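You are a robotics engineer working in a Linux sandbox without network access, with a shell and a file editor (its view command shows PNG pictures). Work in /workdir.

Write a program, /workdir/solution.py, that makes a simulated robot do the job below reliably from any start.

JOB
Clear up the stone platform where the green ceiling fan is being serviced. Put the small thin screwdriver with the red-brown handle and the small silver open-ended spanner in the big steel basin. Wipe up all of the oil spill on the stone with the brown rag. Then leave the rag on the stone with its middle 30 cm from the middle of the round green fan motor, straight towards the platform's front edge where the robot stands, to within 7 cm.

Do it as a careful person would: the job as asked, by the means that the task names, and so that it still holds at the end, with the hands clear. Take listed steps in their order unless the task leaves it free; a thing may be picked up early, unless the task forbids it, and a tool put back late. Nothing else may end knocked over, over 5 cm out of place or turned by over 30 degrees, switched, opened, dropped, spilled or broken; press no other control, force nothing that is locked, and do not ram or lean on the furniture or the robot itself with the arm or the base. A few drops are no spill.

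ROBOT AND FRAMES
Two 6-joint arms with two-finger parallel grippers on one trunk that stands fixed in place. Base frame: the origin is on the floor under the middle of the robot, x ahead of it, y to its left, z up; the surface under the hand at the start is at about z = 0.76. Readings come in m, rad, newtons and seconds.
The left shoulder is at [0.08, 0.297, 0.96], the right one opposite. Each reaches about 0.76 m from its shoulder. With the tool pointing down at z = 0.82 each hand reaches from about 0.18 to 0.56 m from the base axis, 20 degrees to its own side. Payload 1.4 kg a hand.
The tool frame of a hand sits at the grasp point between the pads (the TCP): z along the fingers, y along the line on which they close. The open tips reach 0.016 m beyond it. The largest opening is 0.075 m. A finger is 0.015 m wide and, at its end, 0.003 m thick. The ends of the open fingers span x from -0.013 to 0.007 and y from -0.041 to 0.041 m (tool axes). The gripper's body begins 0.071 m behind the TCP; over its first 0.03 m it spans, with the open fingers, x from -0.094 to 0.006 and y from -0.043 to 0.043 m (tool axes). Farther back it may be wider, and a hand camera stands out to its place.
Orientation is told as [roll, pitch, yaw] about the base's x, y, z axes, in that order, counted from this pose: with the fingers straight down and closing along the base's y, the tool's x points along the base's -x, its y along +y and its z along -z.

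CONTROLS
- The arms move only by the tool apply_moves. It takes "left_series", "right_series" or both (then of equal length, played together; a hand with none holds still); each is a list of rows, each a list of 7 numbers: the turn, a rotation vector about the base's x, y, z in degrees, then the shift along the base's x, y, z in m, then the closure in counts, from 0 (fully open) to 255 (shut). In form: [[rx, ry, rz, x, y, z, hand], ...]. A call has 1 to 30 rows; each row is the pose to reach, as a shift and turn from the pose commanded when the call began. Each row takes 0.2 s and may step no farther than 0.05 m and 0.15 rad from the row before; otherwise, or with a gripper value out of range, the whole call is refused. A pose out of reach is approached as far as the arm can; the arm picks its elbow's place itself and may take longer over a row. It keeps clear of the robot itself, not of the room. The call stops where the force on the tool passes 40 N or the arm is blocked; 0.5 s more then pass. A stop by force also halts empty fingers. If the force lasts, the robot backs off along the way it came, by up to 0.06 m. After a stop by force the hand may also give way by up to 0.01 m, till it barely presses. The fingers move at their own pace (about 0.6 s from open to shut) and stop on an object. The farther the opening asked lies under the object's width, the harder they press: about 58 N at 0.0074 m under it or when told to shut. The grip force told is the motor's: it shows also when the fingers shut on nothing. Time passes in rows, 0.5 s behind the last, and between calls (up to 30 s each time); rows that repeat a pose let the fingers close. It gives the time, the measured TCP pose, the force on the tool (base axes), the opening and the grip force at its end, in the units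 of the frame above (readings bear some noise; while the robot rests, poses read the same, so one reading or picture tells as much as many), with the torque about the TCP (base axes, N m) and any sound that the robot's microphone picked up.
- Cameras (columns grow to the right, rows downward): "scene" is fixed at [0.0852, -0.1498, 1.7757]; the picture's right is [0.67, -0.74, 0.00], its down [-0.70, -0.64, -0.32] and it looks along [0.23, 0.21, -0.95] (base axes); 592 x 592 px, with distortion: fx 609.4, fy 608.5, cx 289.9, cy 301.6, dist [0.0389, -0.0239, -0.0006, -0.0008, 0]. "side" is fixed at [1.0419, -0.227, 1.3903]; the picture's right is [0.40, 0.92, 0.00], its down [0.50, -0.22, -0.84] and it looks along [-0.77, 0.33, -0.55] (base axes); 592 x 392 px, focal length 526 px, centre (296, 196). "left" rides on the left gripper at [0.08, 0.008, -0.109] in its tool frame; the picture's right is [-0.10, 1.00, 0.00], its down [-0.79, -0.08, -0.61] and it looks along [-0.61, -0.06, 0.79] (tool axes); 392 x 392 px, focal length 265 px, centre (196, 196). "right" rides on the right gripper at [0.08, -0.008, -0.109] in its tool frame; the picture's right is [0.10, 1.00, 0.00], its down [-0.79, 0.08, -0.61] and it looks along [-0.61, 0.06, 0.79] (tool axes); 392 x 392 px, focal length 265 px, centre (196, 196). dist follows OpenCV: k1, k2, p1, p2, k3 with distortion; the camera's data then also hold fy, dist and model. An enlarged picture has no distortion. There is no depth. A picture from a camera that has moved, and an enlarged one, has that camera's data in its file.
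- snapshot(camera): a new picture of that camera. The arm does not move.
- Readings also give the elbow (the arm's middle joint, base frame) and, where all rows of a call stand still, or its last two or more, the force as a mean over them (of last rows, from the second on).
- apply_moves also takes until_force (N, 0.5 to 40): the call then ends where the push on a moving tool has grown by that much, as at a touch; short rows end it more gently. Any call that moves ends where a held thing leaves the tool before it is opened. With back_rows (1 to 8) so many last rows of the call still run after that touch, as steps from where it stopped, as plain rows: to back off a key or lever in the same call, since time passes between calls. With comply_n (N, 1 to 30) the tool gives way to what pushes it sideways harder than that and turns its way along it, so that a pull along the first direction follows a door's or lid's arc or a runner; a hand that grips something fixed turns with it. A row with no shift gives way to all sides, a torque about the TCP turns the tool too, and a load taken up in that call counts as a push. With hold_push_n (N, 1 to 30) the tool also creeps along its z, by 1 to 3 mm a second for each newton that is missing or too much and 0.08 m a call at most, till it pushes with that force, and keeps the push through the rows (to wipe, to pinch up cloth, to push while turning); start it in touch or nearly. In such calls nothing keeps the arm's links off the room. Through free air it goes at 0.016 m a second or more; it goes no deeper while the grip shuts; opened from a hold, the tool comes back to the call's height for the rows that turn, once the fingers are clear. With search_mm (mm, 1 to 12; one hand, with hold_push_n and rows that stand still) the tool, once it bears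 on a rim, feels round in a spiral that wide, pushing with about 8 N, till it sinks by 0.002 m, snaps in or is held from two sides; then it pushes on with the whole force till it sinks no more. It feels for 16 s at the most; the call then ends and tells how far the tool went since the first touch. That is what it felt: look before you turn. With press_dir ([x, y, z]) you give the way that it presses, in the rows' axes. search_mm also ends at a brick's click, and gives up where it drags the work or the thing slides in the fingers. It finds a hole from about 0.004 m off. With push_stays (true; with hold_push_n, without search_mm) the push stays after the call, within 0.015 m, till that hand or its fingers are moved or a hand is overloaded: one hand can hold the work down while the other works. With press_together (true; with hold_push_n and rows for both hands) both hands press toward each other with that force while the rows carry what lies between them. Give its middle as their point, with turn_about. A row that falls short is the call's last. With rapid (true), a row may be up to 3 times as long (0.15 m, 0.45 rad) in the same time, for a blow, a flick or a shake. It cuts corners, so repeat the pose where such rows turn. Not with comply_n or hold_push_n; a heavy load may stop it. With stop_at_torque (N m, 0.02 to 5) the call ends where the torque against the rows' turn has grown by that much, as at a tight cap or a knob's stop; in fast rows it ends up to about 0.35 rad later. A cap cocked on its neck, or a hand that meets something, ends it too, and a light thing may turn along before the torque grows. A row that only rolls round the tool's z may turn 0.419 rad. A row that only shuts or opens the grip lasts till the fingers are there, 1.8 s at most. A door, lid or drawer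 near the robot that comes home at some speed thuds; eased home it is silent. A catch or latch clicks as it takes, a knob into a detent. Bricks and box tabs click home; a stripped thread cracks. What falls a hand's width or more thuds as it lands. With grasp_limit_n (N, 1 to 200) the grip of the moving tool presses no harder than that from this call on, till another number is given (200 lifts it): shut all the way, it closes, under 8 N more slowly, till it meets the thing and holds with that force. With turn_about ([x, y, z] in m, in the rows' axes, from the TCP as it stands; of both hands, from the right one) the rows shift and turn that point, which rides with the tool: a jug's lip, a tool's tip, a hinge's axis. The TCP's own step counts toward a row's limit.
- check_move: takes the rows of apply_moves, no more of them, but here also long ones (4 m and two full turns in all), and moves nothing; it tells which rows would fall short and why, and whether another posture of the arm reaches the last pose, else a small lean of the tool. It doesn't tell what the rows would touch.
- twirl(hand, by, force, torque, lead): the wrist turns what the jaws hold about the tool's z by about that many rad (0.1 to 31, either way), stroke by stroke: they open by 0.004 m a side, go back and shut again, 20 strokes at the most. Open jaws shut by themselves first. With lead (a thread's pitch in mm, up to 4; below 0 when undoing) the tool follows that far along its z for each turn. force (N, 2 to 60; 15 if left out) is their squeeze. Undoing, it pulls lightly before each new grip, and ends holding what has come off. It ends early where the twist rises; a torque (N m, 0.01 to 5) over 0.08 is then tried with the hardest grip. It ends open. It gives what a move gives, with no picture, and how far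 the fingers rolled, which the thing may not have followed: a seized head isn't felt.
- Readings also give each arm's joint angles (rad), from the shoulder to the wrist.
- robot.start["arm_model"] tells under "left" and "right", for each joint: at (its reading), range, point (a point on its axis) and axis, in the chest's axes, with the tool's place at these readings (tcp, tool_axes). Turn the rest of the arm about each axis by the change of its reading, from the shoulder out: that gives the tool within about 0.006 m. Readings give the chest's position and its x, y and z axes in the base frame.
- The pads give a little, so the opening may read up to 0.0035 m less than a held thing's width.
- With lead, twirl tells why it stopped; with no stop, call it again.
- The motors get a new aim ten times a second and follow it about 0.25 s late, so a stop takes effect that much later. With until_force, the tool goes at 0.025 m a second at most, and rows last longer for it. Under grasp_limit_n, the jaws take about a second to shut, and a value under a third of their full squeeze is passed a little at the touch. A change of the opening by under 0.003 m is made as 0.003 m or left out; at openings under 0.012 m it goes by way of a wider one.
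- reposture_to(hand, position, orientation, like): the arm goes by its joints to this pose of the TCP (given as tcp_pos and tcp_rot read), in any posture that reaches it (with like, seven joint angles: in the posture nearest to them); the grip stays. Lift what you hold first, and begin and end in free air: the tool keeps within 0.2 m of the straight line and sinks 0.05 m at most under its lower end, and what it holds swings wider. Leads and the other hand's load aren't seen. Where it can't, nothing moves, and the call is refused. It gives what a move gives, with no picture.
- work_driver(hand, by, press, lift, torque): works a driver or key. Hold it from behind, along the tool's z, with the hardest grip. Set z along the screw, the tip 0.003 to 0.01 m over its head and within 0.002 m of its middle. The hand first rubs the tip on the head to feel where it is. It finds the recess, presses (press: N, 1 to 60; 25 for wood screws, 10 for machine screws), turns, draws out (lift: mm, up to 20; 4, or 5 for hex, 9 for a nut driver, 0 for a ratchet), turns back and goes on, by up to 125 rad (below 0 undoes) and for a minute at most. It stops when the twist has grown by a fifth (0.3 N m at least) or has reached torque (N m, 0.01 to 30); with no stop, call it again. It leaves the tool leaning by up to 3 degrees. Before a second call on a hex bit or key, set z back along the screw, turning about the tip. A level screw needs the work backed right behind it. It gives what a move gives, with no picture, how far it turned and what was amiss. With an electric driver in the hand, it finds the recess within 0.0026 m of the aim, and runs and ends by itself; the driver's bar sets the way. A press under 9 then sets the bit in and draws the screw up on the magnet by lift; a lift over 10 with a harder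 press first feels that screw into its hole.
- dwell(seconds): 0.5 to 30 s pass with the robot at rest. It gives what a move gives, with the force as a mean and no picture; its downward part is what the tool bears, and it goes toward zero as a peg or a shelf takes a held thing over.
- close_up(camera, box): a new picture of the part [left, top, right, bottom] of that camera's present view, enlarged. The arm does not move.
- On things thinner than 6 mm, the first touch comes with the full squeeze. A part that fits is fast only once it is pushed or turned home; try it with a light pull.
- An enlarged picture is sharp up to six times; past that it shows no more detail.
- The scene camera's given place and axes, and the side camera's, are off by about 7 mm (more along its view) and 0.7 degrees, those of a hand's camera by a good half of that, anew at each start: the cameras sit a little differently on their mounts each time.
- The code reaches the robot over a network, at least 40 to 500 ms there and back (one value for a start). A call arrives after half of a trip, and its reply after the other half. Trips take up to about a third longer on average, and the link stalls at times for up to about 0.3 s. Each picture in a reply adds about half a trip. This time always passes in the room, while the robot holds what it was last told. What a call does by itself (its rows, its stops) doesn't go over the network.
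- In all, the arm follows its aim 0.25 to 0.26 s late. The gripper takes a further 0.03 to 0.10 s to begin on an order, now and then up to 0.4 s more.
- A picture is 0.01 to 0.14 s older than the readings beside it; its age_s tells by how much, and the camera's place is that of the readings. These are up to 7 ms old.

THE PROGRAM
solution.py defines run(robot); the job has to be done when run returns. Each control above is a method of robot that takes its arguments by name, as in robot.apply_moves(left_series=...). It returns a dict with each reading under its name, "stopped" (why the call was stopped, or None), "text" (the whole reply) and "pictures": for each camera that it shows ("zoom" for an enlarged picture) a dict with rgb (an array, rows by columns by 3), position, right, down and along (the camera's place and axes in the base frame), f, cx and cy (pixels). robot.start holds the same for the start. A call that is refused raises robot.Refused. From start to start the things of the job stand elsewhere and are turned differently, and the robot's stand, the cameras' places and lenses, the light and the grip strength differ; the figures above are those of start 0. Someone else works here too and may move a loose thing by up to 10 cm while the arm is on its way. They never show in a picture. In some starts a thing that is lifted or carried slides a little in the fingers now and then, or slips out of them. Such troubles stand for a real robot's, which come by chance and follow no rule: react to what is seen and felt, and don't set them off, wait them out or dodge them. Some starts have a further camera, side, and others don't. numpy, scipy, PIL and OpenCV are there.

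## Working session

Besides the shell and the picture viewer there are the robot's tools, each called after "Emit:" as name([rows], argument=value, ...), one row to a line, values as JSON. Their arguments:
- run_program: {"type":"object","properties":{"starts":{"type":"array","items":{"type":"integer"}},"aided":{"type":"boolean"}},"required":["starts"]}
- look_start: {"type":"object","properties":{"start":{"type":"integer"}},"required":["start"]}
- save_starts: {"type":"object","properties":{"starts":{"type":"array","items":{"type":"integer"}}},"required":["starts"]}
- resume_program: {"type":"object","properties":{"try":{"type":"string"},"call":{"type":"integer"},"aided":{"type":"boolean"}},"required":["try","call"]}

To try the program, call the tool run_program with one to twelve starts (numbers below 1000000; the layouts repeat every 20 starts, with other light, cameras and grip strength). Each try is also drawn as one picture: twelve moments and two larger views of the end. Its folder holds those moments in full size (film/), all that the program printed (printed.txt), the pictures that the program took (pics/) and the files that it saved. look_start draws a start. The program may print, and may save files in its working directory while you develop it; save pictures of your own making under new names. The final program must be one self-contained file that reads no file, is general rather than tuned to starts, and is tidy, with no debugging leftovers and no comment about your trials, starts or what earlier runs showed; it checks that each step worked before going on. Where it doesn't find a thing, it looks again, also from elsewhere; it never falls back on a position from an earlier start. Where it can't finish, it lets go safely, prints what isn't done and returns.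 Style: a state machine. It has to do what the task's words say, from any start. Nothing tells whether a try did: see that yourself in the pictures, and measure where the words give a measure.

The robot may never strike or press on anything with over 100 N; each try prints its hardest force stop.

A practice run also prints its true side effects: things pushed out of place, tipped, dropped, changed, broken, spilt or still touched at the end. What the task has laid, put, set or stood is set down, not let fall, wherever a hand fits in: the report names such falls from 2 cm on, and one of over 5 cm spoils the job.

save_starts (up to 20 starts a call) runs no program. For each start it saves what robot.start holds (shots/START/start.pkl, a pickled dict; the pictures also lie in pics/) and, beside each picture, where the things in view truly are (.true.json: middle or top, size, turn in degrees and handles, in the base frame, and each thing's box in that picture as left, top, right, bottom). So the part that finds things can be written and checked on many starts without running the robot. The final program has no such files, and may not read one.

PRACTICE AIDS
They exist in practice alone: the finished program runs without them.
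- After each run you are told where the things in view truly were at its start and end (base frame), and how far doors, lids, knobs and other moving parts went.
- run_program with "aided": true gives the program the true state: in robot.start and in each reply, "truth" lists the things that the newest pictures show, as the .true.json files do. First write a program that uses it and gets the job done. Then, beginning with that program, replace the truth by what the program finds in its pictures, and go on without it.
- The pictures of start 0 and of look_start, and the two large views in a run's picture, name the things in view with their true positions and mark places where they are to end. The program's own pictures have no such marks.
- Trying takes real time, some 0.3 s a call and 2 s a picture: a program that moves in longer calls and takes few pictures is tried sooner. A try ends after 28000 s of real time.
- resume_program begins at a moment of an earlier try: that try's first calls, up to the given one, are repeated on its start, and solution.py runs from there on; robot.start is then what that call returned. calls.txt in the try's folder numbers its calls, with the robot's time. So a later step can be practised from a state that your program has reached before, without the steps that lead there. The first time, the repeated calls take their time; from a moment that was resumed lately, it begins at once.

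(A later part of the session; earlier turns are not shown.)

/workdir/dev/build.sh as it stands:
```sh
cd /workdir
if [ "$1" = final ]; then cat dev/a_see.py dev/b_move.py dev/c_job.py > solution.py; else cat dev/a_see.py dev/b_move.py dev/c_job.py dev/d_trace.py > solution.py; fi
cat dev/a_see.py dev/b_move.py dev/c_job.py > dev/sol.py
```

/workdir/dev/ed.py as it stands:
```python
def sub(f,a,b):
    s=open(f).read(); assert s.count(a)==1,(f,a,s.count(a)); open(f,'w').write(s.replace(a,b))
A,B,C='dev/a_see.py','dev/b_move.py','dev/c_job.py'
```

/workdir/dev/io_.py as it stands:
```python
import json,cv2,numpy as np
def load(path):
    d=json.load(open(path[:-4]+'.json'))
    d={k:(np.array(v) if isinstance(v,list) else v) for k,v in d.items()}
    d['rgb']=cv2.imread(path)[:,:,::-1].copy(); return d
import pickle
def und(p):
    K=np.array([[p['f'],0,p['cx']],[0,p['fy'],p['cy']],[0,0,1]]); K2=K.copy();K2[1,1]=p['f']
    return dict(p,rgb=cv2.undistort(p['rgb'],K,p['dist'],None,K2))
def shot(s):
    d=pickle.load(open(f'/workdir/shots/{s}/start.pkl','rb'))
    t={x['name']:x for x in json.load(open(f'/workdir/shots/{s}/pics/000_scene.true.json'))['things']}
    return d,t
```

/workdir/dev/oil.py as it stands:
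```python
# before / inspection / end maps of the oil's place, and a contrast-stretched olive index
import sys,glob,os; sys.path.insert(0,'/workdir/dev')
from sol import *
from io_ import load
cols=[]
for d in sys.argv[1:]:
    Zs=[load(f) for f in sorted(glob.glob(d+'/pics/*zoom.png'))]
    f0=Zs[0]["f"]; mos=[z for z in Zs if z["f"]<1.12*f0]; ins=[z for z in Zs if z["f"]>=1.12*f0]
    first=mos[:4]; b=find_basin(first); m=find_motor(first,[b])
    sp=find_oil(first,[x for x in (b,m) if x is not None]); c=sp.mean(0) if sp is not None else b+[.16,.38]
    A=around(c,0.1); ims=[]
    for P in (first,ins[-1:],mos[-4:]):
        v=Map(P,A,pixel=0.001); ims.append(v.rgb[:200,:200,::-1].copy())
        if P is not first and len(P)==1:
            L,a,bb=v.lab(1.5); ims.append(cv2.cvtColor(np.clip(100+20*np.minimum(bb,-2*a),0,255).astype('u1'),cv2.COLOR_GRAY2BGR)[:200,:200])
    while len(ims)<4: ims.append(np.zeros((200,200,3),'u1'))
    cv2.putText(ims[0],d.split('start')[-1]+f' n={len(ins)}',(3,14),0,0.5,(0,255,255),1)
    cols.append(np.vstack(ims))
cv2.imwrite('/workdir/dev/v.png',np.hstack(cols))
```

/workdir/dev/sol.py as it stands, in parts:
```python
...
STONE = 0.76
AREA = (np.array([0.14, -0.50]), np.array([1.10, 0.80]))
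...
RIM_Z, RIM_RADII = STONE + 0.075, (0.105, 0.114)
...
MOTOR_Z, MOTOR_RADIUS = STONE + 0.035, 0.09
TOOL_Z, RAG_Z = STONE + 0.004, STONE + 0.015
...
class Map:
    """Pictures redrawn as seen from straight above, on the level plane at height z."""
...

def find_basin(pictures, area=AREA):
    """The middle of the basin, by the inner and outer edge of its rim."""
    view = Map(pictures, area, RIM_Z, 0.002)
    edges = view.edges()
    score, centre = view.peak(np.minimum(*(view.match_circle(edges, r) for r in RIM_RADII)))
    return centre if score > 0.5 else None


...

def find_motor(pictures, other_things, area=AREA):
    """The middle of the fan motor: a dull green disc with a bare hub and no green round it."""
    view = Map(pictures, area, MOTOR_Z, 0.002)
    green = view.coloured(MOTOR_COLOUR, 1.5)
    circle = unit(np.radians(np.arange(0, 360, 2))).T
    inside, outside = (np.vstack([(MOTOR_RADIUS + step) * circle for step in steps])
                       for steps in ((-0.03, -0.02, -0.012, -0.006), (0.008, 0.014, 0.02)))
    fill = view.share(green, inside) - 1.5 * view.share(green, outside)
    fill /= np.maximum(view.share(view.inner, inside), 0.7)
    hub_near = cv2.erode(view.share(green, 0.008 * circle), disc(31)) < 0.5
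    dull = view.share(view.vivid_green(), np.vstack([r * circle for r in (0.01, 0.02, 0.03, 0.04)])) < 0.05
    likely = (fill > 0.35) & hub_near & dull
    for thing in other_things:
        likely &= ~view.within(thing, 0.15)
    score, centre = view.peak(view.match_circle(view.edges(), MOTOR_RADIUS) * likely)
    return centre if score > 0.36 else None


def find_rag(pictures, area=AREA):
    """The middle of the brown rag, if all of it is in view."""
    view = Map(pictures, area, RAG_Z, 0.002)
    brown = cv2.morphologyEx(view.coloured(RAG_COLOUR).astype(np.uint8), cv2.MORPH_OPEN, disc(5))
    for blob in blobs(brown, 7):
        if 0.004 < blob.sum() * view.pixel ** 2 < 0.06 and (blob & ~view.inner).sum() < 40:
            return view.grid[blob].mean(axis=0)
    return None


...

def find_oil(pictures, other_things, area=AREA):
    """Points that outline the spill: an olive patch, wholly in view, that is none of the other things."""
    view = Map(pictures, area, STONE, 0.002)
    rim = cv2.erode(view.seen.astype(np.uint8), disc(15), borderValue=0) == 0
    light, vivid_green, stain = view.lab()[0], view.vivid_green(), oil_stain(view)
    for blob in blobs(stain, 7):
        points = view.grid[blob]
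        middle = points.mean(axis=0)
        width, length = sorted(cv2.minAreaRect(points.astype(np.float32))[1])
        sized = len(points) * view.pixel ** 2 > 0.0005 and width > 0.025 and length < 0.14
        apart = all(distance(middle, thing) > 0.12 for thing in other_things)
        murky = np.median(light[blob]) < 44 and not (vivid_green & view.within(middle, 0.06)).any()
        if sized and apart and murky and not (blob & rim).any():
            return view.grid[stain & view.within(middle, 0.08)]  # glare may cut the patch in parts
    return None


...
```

```bash
cd /workdir && grep -n "find_basin(\|find_motor(\|find_rag(\|find_oil(" dev/*.py | grep -v "^dev/sol.py" | cut -c1-170
cat > /tmp/tidy.py <<'E'
exec(open('dev/ed.py').read())
sub(A,'def find_basin(pictures, area=AREA):','def find_basin(pictures):')
sub(A,'view = Map(pictures, area, RIM_Z, 0.002)','view = Map(pictures, AREA, RIM_Z, 0.002)')
sub(A,'def find_motor(pictures, other_things, area=AREA):','def find_motor(pictures, other_things):')
sub(A,'view = Map(pictures, area, MOTOR_Z, 0.002)','view = Map(pictures, AREA, MOTOR_Z, 0.002)')
sub(A,'def find_rag(pictures, area=AREA):','def find_rag(pictures):')
sub(A,'view = Map(pictures, area, RAG_Z, 0.002)','view = Map(pictures, AREA, RAG_Z, 0.002)')
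sub(A,'def find_oil(pictures, other_things, area=AREA):','def find_oil(pictures, other_things):')
sub(A,'view = Map(pictures, area, STONE, 0.002)','view = Map(pictures, AREA, STONE, 0.002)')
E
python3 /tmp/tidy.py && sh dev/build.sh final && python3 - <<'E'
import ast,re
src=open('/workdir/solution.py').read()
t=ast.parse(src)
names=set()
for n in ast.walk(t):
    if isinstance(n,(ast.FunctionDef,ast.ClassDef)): names.add(n.name)
for n in t.body:
    if isinstance(n,ast.Assign):
        for x in ast.walk(n.targets[0]):
            if isinstance(x,ast.Name): names.add(x.id)
    if isinstance(n,(ast.Import,ast.ImportFrom)):
        for a in n.names: names.add(a.asname or a.name)
for n in sorted(names):
    if len(re.findall(r'\b'+n+r'\b',src))<2: print('unused',n)
for f in ast.walk(t):
    if isinstance(f,ast.FunctionDef):
        used={x.id for x in ast.walk(f) if isinstance(x,ast.Name) and isinstance(x.ctx,ast.Load)}
        for a in f.args.args:
            if a.arg not in used and a.arg!='self': print('unused arg',f.name,a.arg)
        for x in ast.walk(f):
            if isinstance(x,ast.Name) and isinstance(x.ctx,ast.Store) and x.id not in used and x.id!='_': print('unused var',f.name,x.id)
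print(max(map(len,src.splitlines())), len(src.splitlines()))
print([l for l in src.splitlines() if 'open(' in l or 'truth' in l or 'imwrite' in l or 'print(' in l])
E
cp solution.py dev/final_v1.py
```

```text
dev/a_see.py:168:def find_basin(pictures, area=AREA):
dev/a_see.py:185:def find_motor(pictures, other_things, area=AREA):
dev/a_see.py:203:def find_rag(pictures, area=AREA):
dev/a_see.py:222:def find_oil(pictures, other_things, area=AREA):
dev/c_job.py:241:        basin = find_basin(self.eyes.mosaic())
dev/c_job.py:250:        motor = self.eyes.search(lambda pictures: find_motor(pictures, known(self.basin)), self.motor)
dev/c_job.py:254:            self.spill = self.oily = self.eyes.search(lambda pictures: find_oil(pictures, things))
dev/oil.py:9:    first=mos[:4]; b=find_basin(first); m=find_motor(first,[b])
dev/oil.py:10:    sp=find_oil(first,[x for x in (b,m) if x is not None]); c=sp.mean(0) if sp is not None else b+[.16,.38]
dev/solution_010.py:155:def find_basin(pictures, area=AREA):
dev/solution_010.py:172:def find_motor(pictures, area=AREA):
dev/solution_010.py:186:def find_rag(pictures, area=AREA):
dev/solution_010.py:206:def find_oil(pictures, other_things, area=AREA):
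dev/solution_010.py:890:        basin = find_basin(self.eyes.mosaic())
dev/solution_010.py:902:            self.spill = self.oily = self.eyes.search(lambda pictures: find_oil(pictures, things))
dev/t.py:6:print([f([]) for f in (find_basin,find_rag,find_screwdriver,find_spanner)],find_oil([],[]))
dev/t.py:14:    B=c('steel basin'); b=find_basin(pics); m=find_motor(pics,[]); o=find_oil(pics,[x for x in (b,m) if x is not None]); sd=find_screwdriver(pics); sp=find_sp
dev/t.py:16:    for n,p,ref in (('basin',b,B),('motor',m,B+[.503,.272]),('rag',find_rag(pics),c('brown rag')),('oil',None if o is None else o.mean(0),B+[.16,.38]),('sd',s
dev/t10.py:25:    b=find_basin(P); o['basin']=last[0]; find_basin(paint(P,B,.135,RIM_Z)); o['basinF']=last[0]
dev/t10.py:26:    m=find_motor(P,[b]); o['motor']=last[0] if m is not None and distance(m,M)<.03 else (np.nan if m is None else -1); o['motor err']=np.nan if m is None el
dev/t10.py:27:    find_motor(paint(P,M,.12,MOTOR_Z),[b]); o['motorF']=last[0]
dev/t10.py:31:    for n,f,cc,r in (('rag',find_rag,c('brown rag'),.13),('sd',find_screwdriver,c('small screwdriver'),.07),('oil',lambda p:find_oil(p,[x for x in (b,m) if 
dev/t11.py:7:    Q=paint(P,M,.12,MOTOR_Z); m=find_motor(Q)
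dev/t14.py:8:    v=Map(P,A,pixel=.0006); im=v.rgb[:250,:250,::-1].copy(); o=find_oil(P,[B]); 
118 1105
['                print(f"{state.__name__} was interrupted: {trouble}")', '        print("Not done: " + "; ".join(undone) + "." if undone else "The job is done.")']
```

Emit:
run_program(starts=[200,221,242,263,284,305,326,347,368,389])

```text
start 200: the program ran to its end; ended at 261 s after 142 calls; force stops 0; side effects: none; picture: runs/022_start200/film.png
truly, at the start (base frame, m): small spanner middle [0.414, 0.164, 0.762], turned -173.0 degrees; steel basin middle [0.29, -0.08, 0.797], turned -90.0 degrees; small screwdriver middle [0.354, 0.258, 0.765], turned 86.0 degrees; brown rag middle [0.617, 0.1, 0.774], its own corners [[0.55, 0.193, 0.761], [0.546, 0.043, 0.761], [0.664, 0.049, 0.761], [0.697, 0.115, 0.761]], 45% lying open; platform middle top [0.5, 0.3, 0.76], turned -90.0 degrees; pry bar middle [0.458, -0.237, 0.767], turned -162.0 degrees; red pliers handle middle [0.568, -0.203, 0.773], turned to -0.0 degrees (shut 0.0, open 32.0); red pliers middle [0.56, -0.18, 0.77], turned -179.0 degrees; blue pliers handle middle [0.586, -0.14, 0.766], turned to 0.0 degrees (shut 0.0, open 32.0); blue pliers middle [0.571, -0.128, 0.766], turned -159.0 degrees; wire connector middle [0.685, -0.155, 0.772], turned -90.0 degrees; old bearing middle [0.681, -0.125, 0.769], turned -90.0 degrees; hex nut middle [0.704, -0.167, 0.767], turned -65.0 degrees; centre punch middle [0.71, -0.135, 0.802], turned 104.0 degrees; plastic jar middle [0.715, -0.133, 0.85], turned -90.0 degrees; empty sack middle [0.695, -0.486, 0.775], its own corners [[0.521, -0.368, 0.763], [0.533, -0.616, 0.76], [0.852, -0.645, 0.761], [0.883, -0.388, 0.772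]], 72% lying open
truly, at the end (base frame, m): small spanner middle [0.27, -0.078, 0.766], turned 105.0 degrees; steel basin middle [0.29, -0.08, 0.797], turned -90.0 degrees; small screwdriver middle [0.301, -0.094, 0.769], turned -64.0 degrees; brown rag middle [0.485, 0.166, 0.778], its own corners [[0.411, 0.259, 0.77], [0.458, 0.115, 0.761], [0.533, 0.186, 0.761], [0.537, 0.204, 0.761]], 28% lying open; platform middle top [0.5, 0.3, 0.76], turned -90.0 degrees; steel parts dish middle [0.27, -0.67, 0.781], turned -90.0 degrees; grease tin middle [0.31, -0.83, 0.776], turned -90.0 degrees; pry bar middle [0.458, -0.237, 0.767], turned -162.0 degrees; dusting brush middle [0.19, -0.89, 0.768], turned 82.0 degrees
truly, parts that move: red pliers handle turns from 0 (shut) to 32 (open) degrees: -0 at the start, -0 to -0 on the way, -0 at the end; blue pliers handle turns from 0 (shut) to 32 (open) degrees: 0 at the start, 0 to 0 on the way, 0 at the end; green motor shaft turns from 0 (shut) to 360 (open) degrees: -0 at the start, -0 to -0 on the way, -0 at the end
The job is done.

start 221: the program ran to its end; ended at 241 s after 153 calls; force stops 0; side effects: none; picture: runs/022_start221/film.png
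truly, at the start (base frame, m): small spanner middle [0.387, 0.129, 0.762], turned 107.0 degrees; steel basin middle [0.29, -0.13, 0.797], turned -90.0 degrees; small screwdriver middle [0.285, 0.084, 0.765], turned 108.0 degrees; brown rag middle [0.617, 0.05, 0.774], its own corners [[0.55, 0.143, 0.761], [0.546, -0.007, 0.761], [0.664, -0.001, 0.761], [0.697, 0.065, 0.761]], 45% lying open; platform middle top [0.5, 0.25, 0.76], turned -90.0 degrees; pry bar middle [0.458, -0.287, 0.767], turned -162.0 degrees; red pliers handle middle [0.568, -0.253, 0.773], turned to -0.0 degrees (shut 0.0, open 32.0); red pliers middle [0.56, -0.23, 0.77], turned -179.0 degrees; blue pliers handle middle [0.586, -0.19, 0.766], turned to 0.0 degrees (shut 0.0, open 32.0); blue pliers middle [0.571, -0.178, 0.766], turned -159.0 degrees; wire connector middle [0.685, -0.205, 0.772], turned -90.0 degrees; old bearing middle [0.681, -0.175, 0.769], turned -90.0 degrees; hex nut middle [0.704, -0.217, 0.767], turned -65.0 degrees; centre punch middle [0.71, -0.185, 0.802], turned 104.0 degrees; plastic jar middle [0.715, -0.183, 0.85], turned -90.0 degrees; green screwdriver middle [0.724, -0.181, 0.814], turned 103.0 degrees
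truly, at the end (base frame, m): small spanner middle [0.271, -0.129, 0.77], turned 75.0 degrees; steel basin middle [0.29, -0.13, 0.797], turned -90.0 degrees; small screwdriver middle [0.293, -0.112, 0.769], turned 91.0 degrees; brown rag middle [0.486, 0.137, 0.772], its own corners [[0.365, 0.148, 0.762], [0.407, 0.121, 0.761], [0.518, 0.114, 0.761], [0.532, 0.175, 0.761]], 35% lying open; platform middle top [0.5, 0.25, 0.76], turned -90.0 degrees; steel parts dish middle [0.27, -0.72, 0.781], turned -90.0 degrees; pry bar middle [0.458, -0.287, 0.767], turned -162.0 degrees; grease tin middle [0.31, -0.88, 0.776], turned -90.0 degrees
truly, parts that move: red pliers handle turns from 0 (shut) to 32 (open) degrees: -0 at the start, -0 to -0 on the way, -0 at the end; blue pliers handle turns from 0 (shut) to 32 (open) degrees: 0 at the start, 0 to 0 on the way, 0 at the end; parts case latch turns from 0 (shut) to 90 (open) degrees: -0 at the start, -0 to -0 on the way, -0 at the end; green motor shaft turns from 0 (shut) to 360 (open) degrees: -0 at the start, -0 to -0 on the way, -0 at the end
The job is done.

start 242: the program ran to its end; ended at 268 s after 155 calls; force stops 0; side effects: none; picture: runs/022_start242/film.png
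truly, at the start (base frame, m): small spanner middle [0.483, -0.034, 0.762], turned 117.0 degrees; steel basin middle [0.29, -0.18, 0.797], turned -90.0 degrees; small screwdriver middle [0.232, 0.089, 0.765], turned -162.0 degrees; brown rag middle [0.617, 0.0, 0.774], its own corners [[0.55, 0.093, 0.761], [0.546, -0.058, 0.761], [0.664, -0.052, 0.761], [0.697, 0.015, 0.761]], 45% lying open; platform middle top [0.5, 0.2, 0.76], turned -90.0 degrees; pry bar middle [0.458, -0.338, 0.767], turned -162.0 degrees; blue pliers middle [0.571, -0.228, 0.766], turned -159.0 degrees; red pliers middle [0.56, -0.28, 0.77], turned -179.0 degrees; blue pliers handle middle [0.586, -0.24, 0.766], turned to 0.0 degrees (shut 0.0, open 32.0); red pliers handle middle [0.568, -0.303, 0.773], turned to -0.0 degrees (shut 0.0, open 32.0)
truly, at the end (base frame, m): small spanner middle [0.268, -0.173, 0.772], turned -105.0 degrees; steel basin middle [0.29, -0.18, 0.797], turned -90.0 degrees; small screwdriver middle [0.313, -0.202, 0.769], turned 15.0 degrees; brown rag middle [0.489, 0.087, 0.775], its own corners [[0.433, 0.073, 0.768], [0.426, 0.091, 0.761], [0.526, 0.044, 0.761], [0.524, 0.097, 0.761]], 28% lying open; platform middle top [0.5, 0.2, 0.76], turned -90.0 degrees; steel parts dish middle [0.27, -0.77, 0.781], turned -90.0 degrees; pry bar middle [0.458, -0.338, 0.767], turned -162.0 degrees; red pliers handle middle [0.568, -0.303, 0.773], turned to -0.0 degrees (shut 0.0, open 32.0)
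truly, parts that move: blue pliers handle turns from 0 (shut) to 32 (open) degrees: 0 at the start, 0 to 0 on the way, 0 at the end; red pliers handle turns from 0 (shut) to 32 (open) degrees: -0 at the start, -0 to -0 on the way, -0 at the end; green motor shaft turns from 0 (shut) to 360 (open) degrees: -0 at the start, -0 to -0 on the way, -0 at the end
The job is done.

start 263: the program ran to its end; ended at 276 s after 168 calls; force stops 0; side effects: none; picture: runs/022_start263/film.png
truly, at the start (base frame, m): small spanner middle [0.509, 0.046, 0.762], turned 143.0 degrees; steel basin middle [0.39, -0.13, 0.797], turned -90.0 degrees; small screwdriver middle [0.395, 0.163, 0.765], turned -47.0 degrees; brown rag middle [0.717, 0.049, 0.774], its own corners [[0.65, 0.143, 0.761], [0.646, -0.008, 0.761], [0.764, -0.002, 0.761], [0.797, 0.065, 0.761]], 45% lying open; platform middle top [0.6, 0.25, 0.76], turned -90.0 degrees; pry bar middle [0.558, -0.288, 0.767], turned -162.0 degrees
truly, at the end (base frame, m): small spanner middle [0.376, -0.117, 0.766], turned 59.0 degrees; steel basin middle [0.389, -0.129, 0.797], turned -90.0 degrees; small screwdriver middle [0.398, -0.161, 0.769], turned -135.0 degrees; brown rag middle [0.615, 0.131, 0.777], its own corners [[0.55, 0.186, 0.761], [0.535, 0.111, 0.788], [0.594, 0.151, 0.763], [0.624, 0.156, 0.761]], 23% lying open; platform middle top [0.6, 0.25, 0.76], turned -90.0 degrees; steel parts dish middle [0.37, -0.72, 0.781], turned -90.0 degrees
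truly, parts that move: second middle drawer unit drawer slides from 0 (shut) to 455 (open) mm: 0 at the start, 0 to 0 on the way, 0 at the end; third middle drawer unit drawer slides from 0 (shut) to 455 (open) mm: 0 at the start, 0 to 0 on the way, 0 at the end; blue pliers handle turns from 0 (shut) to 32 (open) degrees: 0 at the start, 0 to 0 on the way, 0 at the end; red pliers handle turns from 0 (shut) to 32 (open) degrees: -0 at the start, -0 to -0 on the way, -0 at the end; green motor shaft turns from 0 (shut) to 360 (open) degrees: -0 at the start, -0 to -0 on the way, -0 at the end
The job is done.

start 284: the program ran to its end; ended at 282 s after 164 calls; force stops 0; side effects: none; picture: runs/022_start284/film.png
truly, at the start (base frame, m): small spanner middle [0.449, 0.075, 0.762], turned 94.0 degrees; steel basin middle [0.39, -0.13, 0.797], turned -90.0 degrees; small screwdriver middle [0.352, 0.146, 0.765], turned -100.0 degrees; brown rag middle [0.717, 0.05, 0.774], its own corners [[0.65, 0.143, 0.761], [0.646, -0.007, 0.761], [0.764, -0.001, 0.761], [0.797, 0.065, 0.761]], 45% lying open; platform middle top [0.6, 0.25, 0.76], turned -90.0 degrees; pry bar middle [0.558, -0.287, 0.767], turned -162.0 degrees; red pliers handle middle [0.668, -0.253, 0.773], turned to -0.0 degrees (shut 0.0, open 32.0); red pliers middle [0.66, -0.23, 0.77], turned -179.0 degrees; blue pliers handle middle [0.686, -0.19, 0.766], turned to 0.0 degrees (shut 0.0, open 32.0); blue pliers middle [0.671, -0.178, 0.766], turned -159.0 degrees; wire connector middle [0.785, -0.205, 0.772], turned -90.0 degrees; old bearing middle [0.781, -0.175, 0.769], turned -90.0 degrees; hex nut middle [0.804, -0.217, 0.767], turned -65.0 degrees; centre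 punch middle [0.81, -0.185, 0.802], turned 104.0 degrees; plastic jar middle [0.815, -0.183, 0.85], turned -90.0 degrees; green screwdriver middle [0.824, -0.181, 0.814], turned 103.0 degrees
truly, at the end (base frame, m): small spanner middle [0.394, -0.113, 0.77], turned 178.0 degrees; steel basin middle [0.39, -0.131, 0.797], turned -90.0 degrees; small screwdriver middle [0.366, -0.128, 0.769], turned 159.0 degrees; brown rag middle [0.596, 0.131, 0.777], its own corners [[0.532, 0.21, 0.779], [0.519, 0.156, 0.761], [0.608, 0.12, 0.761], [0.622, 0.124, 0.761]], 24% lying open; platform middle top [0.6, 0.25, 0.76], turned -90.0 degrees; steel parts dish middle [0.37, -0.72, 0.781], turned -90.0 degrees; pry bar middle [0.558, -0.287, 0.767], turned -162.0 degrees
truly, parts that move: red pliers handle turns from 0 (shut) to 32 (open) degrees: -0 at the start, -0 to -0 on the way, -0 at the end; blue pliers handle turns from 0 (shut) to 32 (open) degrees: 0 at the start, 0 to 0 on the way, 0 at the end; green motor shaft turns from 0 (shut) to 360 (open) degrees: -0 at the start, -0 to -0 on the way, -0 at the end
The job is done.

start 305: the program ran to its end; ended at 228 s after 136 calls; force stops 0; side effects: none; picture: runs/022_start305/film.png
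truly, at the start (base frame, m): small spanner middle [0.395, 0.067, 0.762], turned 21.0 degrees; steel basin middle [0.29, -0.13, 0.797], turned -90.0 degrees; small screwdriver middle [0.358, 0.147, 0.765], turned -162.0 degrees; brown rag middle [0.617, 0.05, 0.774], its own corners [[0.55, 0.143, 0.761], [0.546, -0.008, 0.761], [0.664, -0.002, 0.761], [0.697, 0.065, 0.761]], 45% lying open; platform middle top [0.5, 0.25, 0.76], turned -90.0 degrees; pry bar middle [0.458, -0.288, 0.767], turned -162.0 degrees; blue pliers middle [0.571, -0.178, 0.766], turned -159.0 degrees; red pliers middle [0.56, -0.23, 0.77], turned -179.0 degrees; blue pliers handle middle [0.586, -0.19, 0.766], turned to 0.0 degrees (shut 0.0, open 32.0); red pliers handle middle [0.568, -0.253, 0.773], turned to -0.0 degrees (shut 0.0, open 32.0)
truly, at the end (base frame, m): small spanner middle [0.283, -0.12, 0.772], turned -104.0 degrees; steel basin middle [0.29, -0.129, 0.797], turned -90.0 degrees; small screwdriver middle [0.318, -0.141, 0.769], turned 16.0 degrees; brown rag middle [0.49, 0.136, 0.774], its own corners [[0.39, 0.131, 0.761], [0.426, 0.115, 0.761], [0.515, 0.098, 0.763], [0.528, 0.172, 0.761]], 35% lying open; platform middle top [0.5, 0.25, 0.76], turned -90.0 degrees; steel parts dish middle [0.27, -0.72, 0.781], turned -90.0 degrees; pry bar middle [0.458, -0.288, 0.767], turned -162.0 degrees
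truly, parts that move: blue pliers handle turns from 0 (shut) to 32 (open) degrees: 0 at the start, 0 to 0 on the way, 0 at the end; red pliers handle turns from 0 (shut) to 32 (open) degrees: -0 at the start, -0 to -0 on the way, -0 at the end; green motor shaft turns from 0 (shut) to 360 (open) degrees: -0 at the start, -0 to -0 on the way, -0 at the end
The job is done.

start 326: the program ran to its end; ended at 230 s after 139 calls; force stops 0; side effects: none; picture: runs/022_start326/film.png
truly, at the start (base frame, m): small spanner middle [0.46, 0.159, 0.762], turned -130.0 degrees; steel basin middle [0.39, -0.03, 0.797], turned -90.0 degrees; small screwdriver middle [0.462, 0.389, 0.765], turned 103.0 degrees; brown rag middle [0.717, 0.15, 0.774], its own corners [[0.65, 0.243, 0.761], [0.646, 0.093, 0.761], [0.764, 0.099, 0.761], [0.797, 0.165, 0.761]], 45% lying open; platform middle top [0.6, 0.35, 0.76], turned -90.0 degrees; pry bar middle [0.558, -0.187, 0.767], turned -162.0 degrees; red pliers handle middle [0.668, -0.153, 0.773], turned to -0.0 degrees (shut 0.0, open 32.0); steel parts dish middle [0.37, -0.62, 0.781], turned -90.0 degrees; red pliers middle [0.66, -0.13, 0.77], turned -179.0 degrees; blue pliers handle middle [0.686, -0.09, 0.766], turned to 0.0 degrees (shut 0.0, open 32.0); blue pliers middle [0.671, -0.078, 0.766], turned -159.0 degrees; empty sack middle [0.795, -0.436, 0.775], its own corners [[0.621, -0.318, 0.763], [0.633, -0.566, 0.76], [0.952, -0.595, 0.761], [0.983, -0.338, 0.772]], 72% lying open
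truly, at the end (base frame, m): small spanner middle [0.404, -0.012, 0.766], turned 150.0 degrees; steel basin middle [0.39, -0.029, 0.797], turned -90.0 degrees; small screwdriver middle [0.401, -0.048, 0.769], turned -46.0 degrees; brown rag middle [0.586, 0.233, 0.774], its own corners [[0.484, 0.265, 0.761], [0.511, 0.19, 0.761], [0.597, 0.213, 0.761], [0.62, 0.269, 0.761]], 34% lying open; platform middle top [0.6, 0.35, 0.76], turned -90.0 degrees; steel parts dish middle [0.37, -0.62, 0.781], turned -90.0 degrees; grease tin middle [0.41, -0.78, 0.776], turned -90.0 degrees; dusting brush middle [0.29, -0.84, 0.768], turned 82.0 degrees
truly, parts that move: red pliers handle turns from 0 (shut) to 32 (open) degrees: -0 at the start, -0 to -0 on the way, -0 at the end; blue pliers handle turns from 0 (shut) to 32 (open) degrees: 0 at the start, 0 to 0 on the way, 0 at the end; green motor shaft turns from 0 (shut) to 360 (open) degrees: -0 at the start, -0 to -0 on the way, -0 at the end
The job is done.

start 347: the program ran to its end; ended at 225 s after 146 calls; force stops 0; side effects: none; picture: runs/022_start347/film.png
truly, at the start (base frame, m): small spanner middle [0.557, 0.106, 0.762], turned 103.0 degrees; steel basin middle [0.39, -0.03, 0.797], turned -90.0 degrees; small screwdriver middle [0.378, 0.16, 0.765], turned -68.0 degrees; brown rag middle [0.717, 0.15, 0.774], its own corners [[0.65, 0.243, 0.761], [0.646, 0.093, 0.761], [0.764, 0.099, 0.761], [0.797, 0.165, 0.761]], 45% lying open; platform middle top [0.6, 0.35, 0.76], turned -90.0 degrees; pry bar middle [0.558, -0.187, 0.767], turned -162.0 degrees; red pliers handle middle [0.668, -0.153, 0.773], turned to -0.0 degrees (shut 0.0, open 32.0); red pliers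 middle [0.66, -0.13, 0.77], turned -179.0 degrees; blue pliers handle middle [0.686, -0.09, 0.766], turned to 0.0 degrees (shut 0.0, open 32.0); blue pliers middle [0.671, -0.078, 0.766], turned -159.0 degrees; empty sack middle [0.795, -0.436, 0.775], its own corners [[0.621, -0.318, 0.763], [0.633, -0.566, 0.76], [0.952, -0.595, 0.761], [0.983, -0.338, 0.772]], 72% lying open; wire connector middle [0.785, -0.105, 0.772], turned -90.0 degrees
truly, at the end (base frame, m): small spanner middle [0.377, -0.045, 0.766], turned 135.0 degrees; steel basin middle [0.39, -0.031, 0.797], turned -90.0 degrees; small screwdriver middle [0.409, -0.035, 0.769], turned -41.0 degrees; brown rag middle [0.577, 0.235, 0.773], its own corners [[0.453, 0.253, 0.774], [0.495, 0.209, 0.761], [0.624, 0.153, 0.761], [0.61, 0.279, 0.764]], 40% lying open; platform middle top [0.6, 0.35, 0.76], turned -90.0 degrees; steel parts dish middle [0.37, -0.62, 0.781], turned -90.0 degrees; grease tin middle [0.41, -0.78, 0.776], turned -90.0 degrees; dusting brush middle [0.29, -0.84, 0.768], turned 82.0 degrees
truly, parts that move: red pliers handle turns from 0 (shut) to 32 (open) degrees: -0 at the start, -0 to -0 on the way, -0 at the end; blue pliers handle turns from 0 (shut) to 32 (open) degrees: 0 at the start, 0 to 0 on the way, 0 at the end; second middle drawer unit drawer slides from 0 (shut) to 455 (open) mm: 0 at the start, 0 to 0 on the way, 0 at the end; green motor shaft turns from 0 (shut) to 360 (open) degrees: -0 at the start, -0 to -0 on the way, -0 at the end; third middle drawer unit drawer slides from 0 (shut) to 455 (open) mm: 0 at the start, 0 to 0 on the way, 0 at the end; parts case latch turns from 0 (shut) to 90 (open) degrees: -0 at the start, -0 to -0 on the way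, -0 at the end
The job is done.

start 368: the program ran to its end; ended at 256 s after 132 calls; force stops 0; side effects: none; picture: runs/022_start368/film.png
truly, at the start (base frame, m): small spanner middle [0.458, -0.131, 0.762], turned -92.0 degrees; steel basin middle [0.29, -0.18, 0.797], turned -90.0 degrees; small screwdriver middle [0.322, 0.042, 0.765], turned 138.0 degrees; brown rag middle [0.617, 0.0, 0.774], its own corners [[0.55, 0.093, 0.761], [0.546, -0.058, 0.761], [0.664, -0.052, 0.761], [0.697, 0.015, 0.761]], 45% lying open; platform middle top [0.5, 0.2, 0.76], turned -90.0 degrees; pry bar middle [0.458, -0.338, 0.767], turned -162.0 degrees; red pliers handle middle [0.568, -0.303, 0.773], turned to -0.0 degrees (shut 0.0, open 32.0); red pliers middle [0.56, -0.28, 0.77], turned -179.0 degrees
truly, at the end (base frame, m): small spanner middle [0.31, -0.168, 0.773], turned 137.0 degrees; steel basin middle [0.293, -0.18, 0.797], turned -90.0 degrees; small screwdriver middle [0.291, -0.198, 0.769], turned -91.0 degrees; brown rag middle [0.489, 0.093, 0.772], its own corners [[0.41, 0.2, 0.772], [0.423, 0.074, 0.761], [0.564, 0.013, 0.765], [0.509, 0.12, 0.761]], 44% lying open; platform middle top [0.5, 0.2, 0.76], turned -90.0 degrees; steel parts dish middle [0.27, -0.77, 0.781], turned -90.0 degrees; pry bar middle [0.458, -0.338, 0.767], turned -162.0 degrees; red pliers handle middle [0.568, -0.303, 0.773], turned to -0.0 degrees (shut 0.0, open 32.0)
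truly, parts that move: red pliers handle turns from 0 (shut) to 32 (open) degrees: -0 at the start, -0 to -0 on the way, -0 at the end; blue pliers handle turns from 0 (shut) to 32 (open) degrees: 0 at the start, 0 to 0 on the way, 0 at the end; green motor shaft turns from 0 (shut) to 360 (open) degrees: -0 at the start, -0 to -0 on the way, -0 at the end
The job is done.

start 389: the program ran to its end; ended at 269 s after 140 calls; force stops 0; side effects: none; picture: runs/022_start389/film.png
truly, at the start (base frame, m): small spanner middle [0.566, 0.097, 0.762], turned -6.0 degrees; steel basin middle [0.39, -0.08, 0.797], turned -90.0 degrees; small screwdriver middle [0.378, 0.311, 0.765], turned 118.0 degrees; brown rag middle [0.717, 0.1, 0.774], its own corners [[0.65, 0.193, 0.761], [0.646, 0.043, 0.761], [0.764, 0.049, 0.761], [0.797, 0.115, 0.761]], 45% lying open; platform middle top [0.6, 0.3, 0.76], turned -90.0 degrees; pry bar middle [0.558, -0.237, 0.767], turned -162.0 degrees; red pliers handle middle [0.668, -0.203, 0.773], turned to -0.0 degrees (shut 0.0, open 32.0); red pliers middle [0.66, -0.18, 0.77], turned -179.0 degrees; blue pliers handle middle [0.686, -0.14, 0.766], turned to 0.0 degrees (shut 0.0, open 32.0); blue pliers middle [0.671, -0.128, 0.766], turned -159.0 degrees; steel parts dish middle [0.37, -0.67, 0.781], turned -90.0 degrees; wire connector middle [0.785, -0.155, 0.772], turned -90.0 degrees; old bearing middle [0.781, -0.125, 0.769], turned -90.0 degrees; hex nut middle [0.804, -0.167, 0.767], turned -65.0 degrees; centre punch middle [0.81, -0.135, 0.802], turned 104.0 degrees
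truly, at the end (base frame, m): small spanner middle [0.377, -0.066, 0.766], turned 30.0 degrees; steel basin middle [0.39, -0.079, 0.797], turned -90.0 degrees; small screwdriver middle [0.417, -0.085, 0.769], turned 29.0 degrees; brown rag middle [0.589, 0.172, 0.773], its own corners [[0.495, 0.234, 0.774], [0.521, 0.091, 0.776], [0.603, 0.126, 0.768], [0.621, 0.195, 0.762]], 40% lying open; platform middle top [0.6, 0.3, 0.76], turned -90.0 degrees; steel parts dish middle [0.37, -0.67, 0.781], turned -90.0 degrees; grease tin middle [0.41, -0.83, 0.776], turned -90.0 degrees; dusting brush middle [0.29, -0.89, 0.768], turned 82.0 degrees
truly, parts that move: red pliers handle turns from 0 (shut) to 32 (open) degrees: -0 at the start, -0 to -0 on the way, -0 at the end; blue pliers handle turns from 0 (shut) to 32 (open) degrees: 0 at the start, 0 to 0 on the way, 0 at the end; green motor shaft turns from 0 (shut) to 360 (open) degrees: -0 at the start, -0 to -0 on the way, -0 at the end
The job is done.
```

```bash
cd /workdir && python3 dev/oil.py runs/022_start* && cp dev/v.png dev/v022.png; ls runs/022_start200; head -30 runs/022_start200/calls.txt | cut -c1-200; for d in runs/022_start*; do echo $d $(cat $d/printed.txt | tr '\n' '|' | cut -c1-200); done
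```

```text
calls.txt
film
film.png
pics
printed.txt
solution.py
1 2.5 s apply_moves
2 3.7 s apply_moves
3 6.3 s apply_moves
4 6.7 s close_up
5 7.2 s close_up
6 7.8 s close_up
7 8.3 s close_up
8 13.2 s apply_moves
9 14.5 s dwell
10 14.9 s snapshot
11 16.5 s apply_moves
12 17.9 s dwell
13 18.3 s snapshot
14 20.5 s apply_moves
15 21.5 s apply_moves
16 23.1 s dwell
17 23.4 s snapshot
18 24.7 s apply_moves
19 25.8 s apply_moves
20 28.8 s apply_moves
21 30.3 s apply_moves
22 31.9 s apply_moves
23 33.4 s apply_moves
24 35.5 s apply_moves
25 36.8 s apply_moves
26 41.7 s apply_moves
27 43.1 s dwell
28 43.5 s snapshot
29 45.1 s apply_moves
30 46.2 s apply_moves
runs/022_start200 The job is done.|
runs/022_start221 The job is done.|
runs/022_start242 The job is done.|
runs/022_start263 The job is done.|
runs/022_start284 The job is done.|
runs/022_start305 The job is done.|
runs/022_start326 The job is done.|
runs/022_start347 The job is done.|
runs/022_start368 The job is done.|
runs/022_start389 The job is done.|
```

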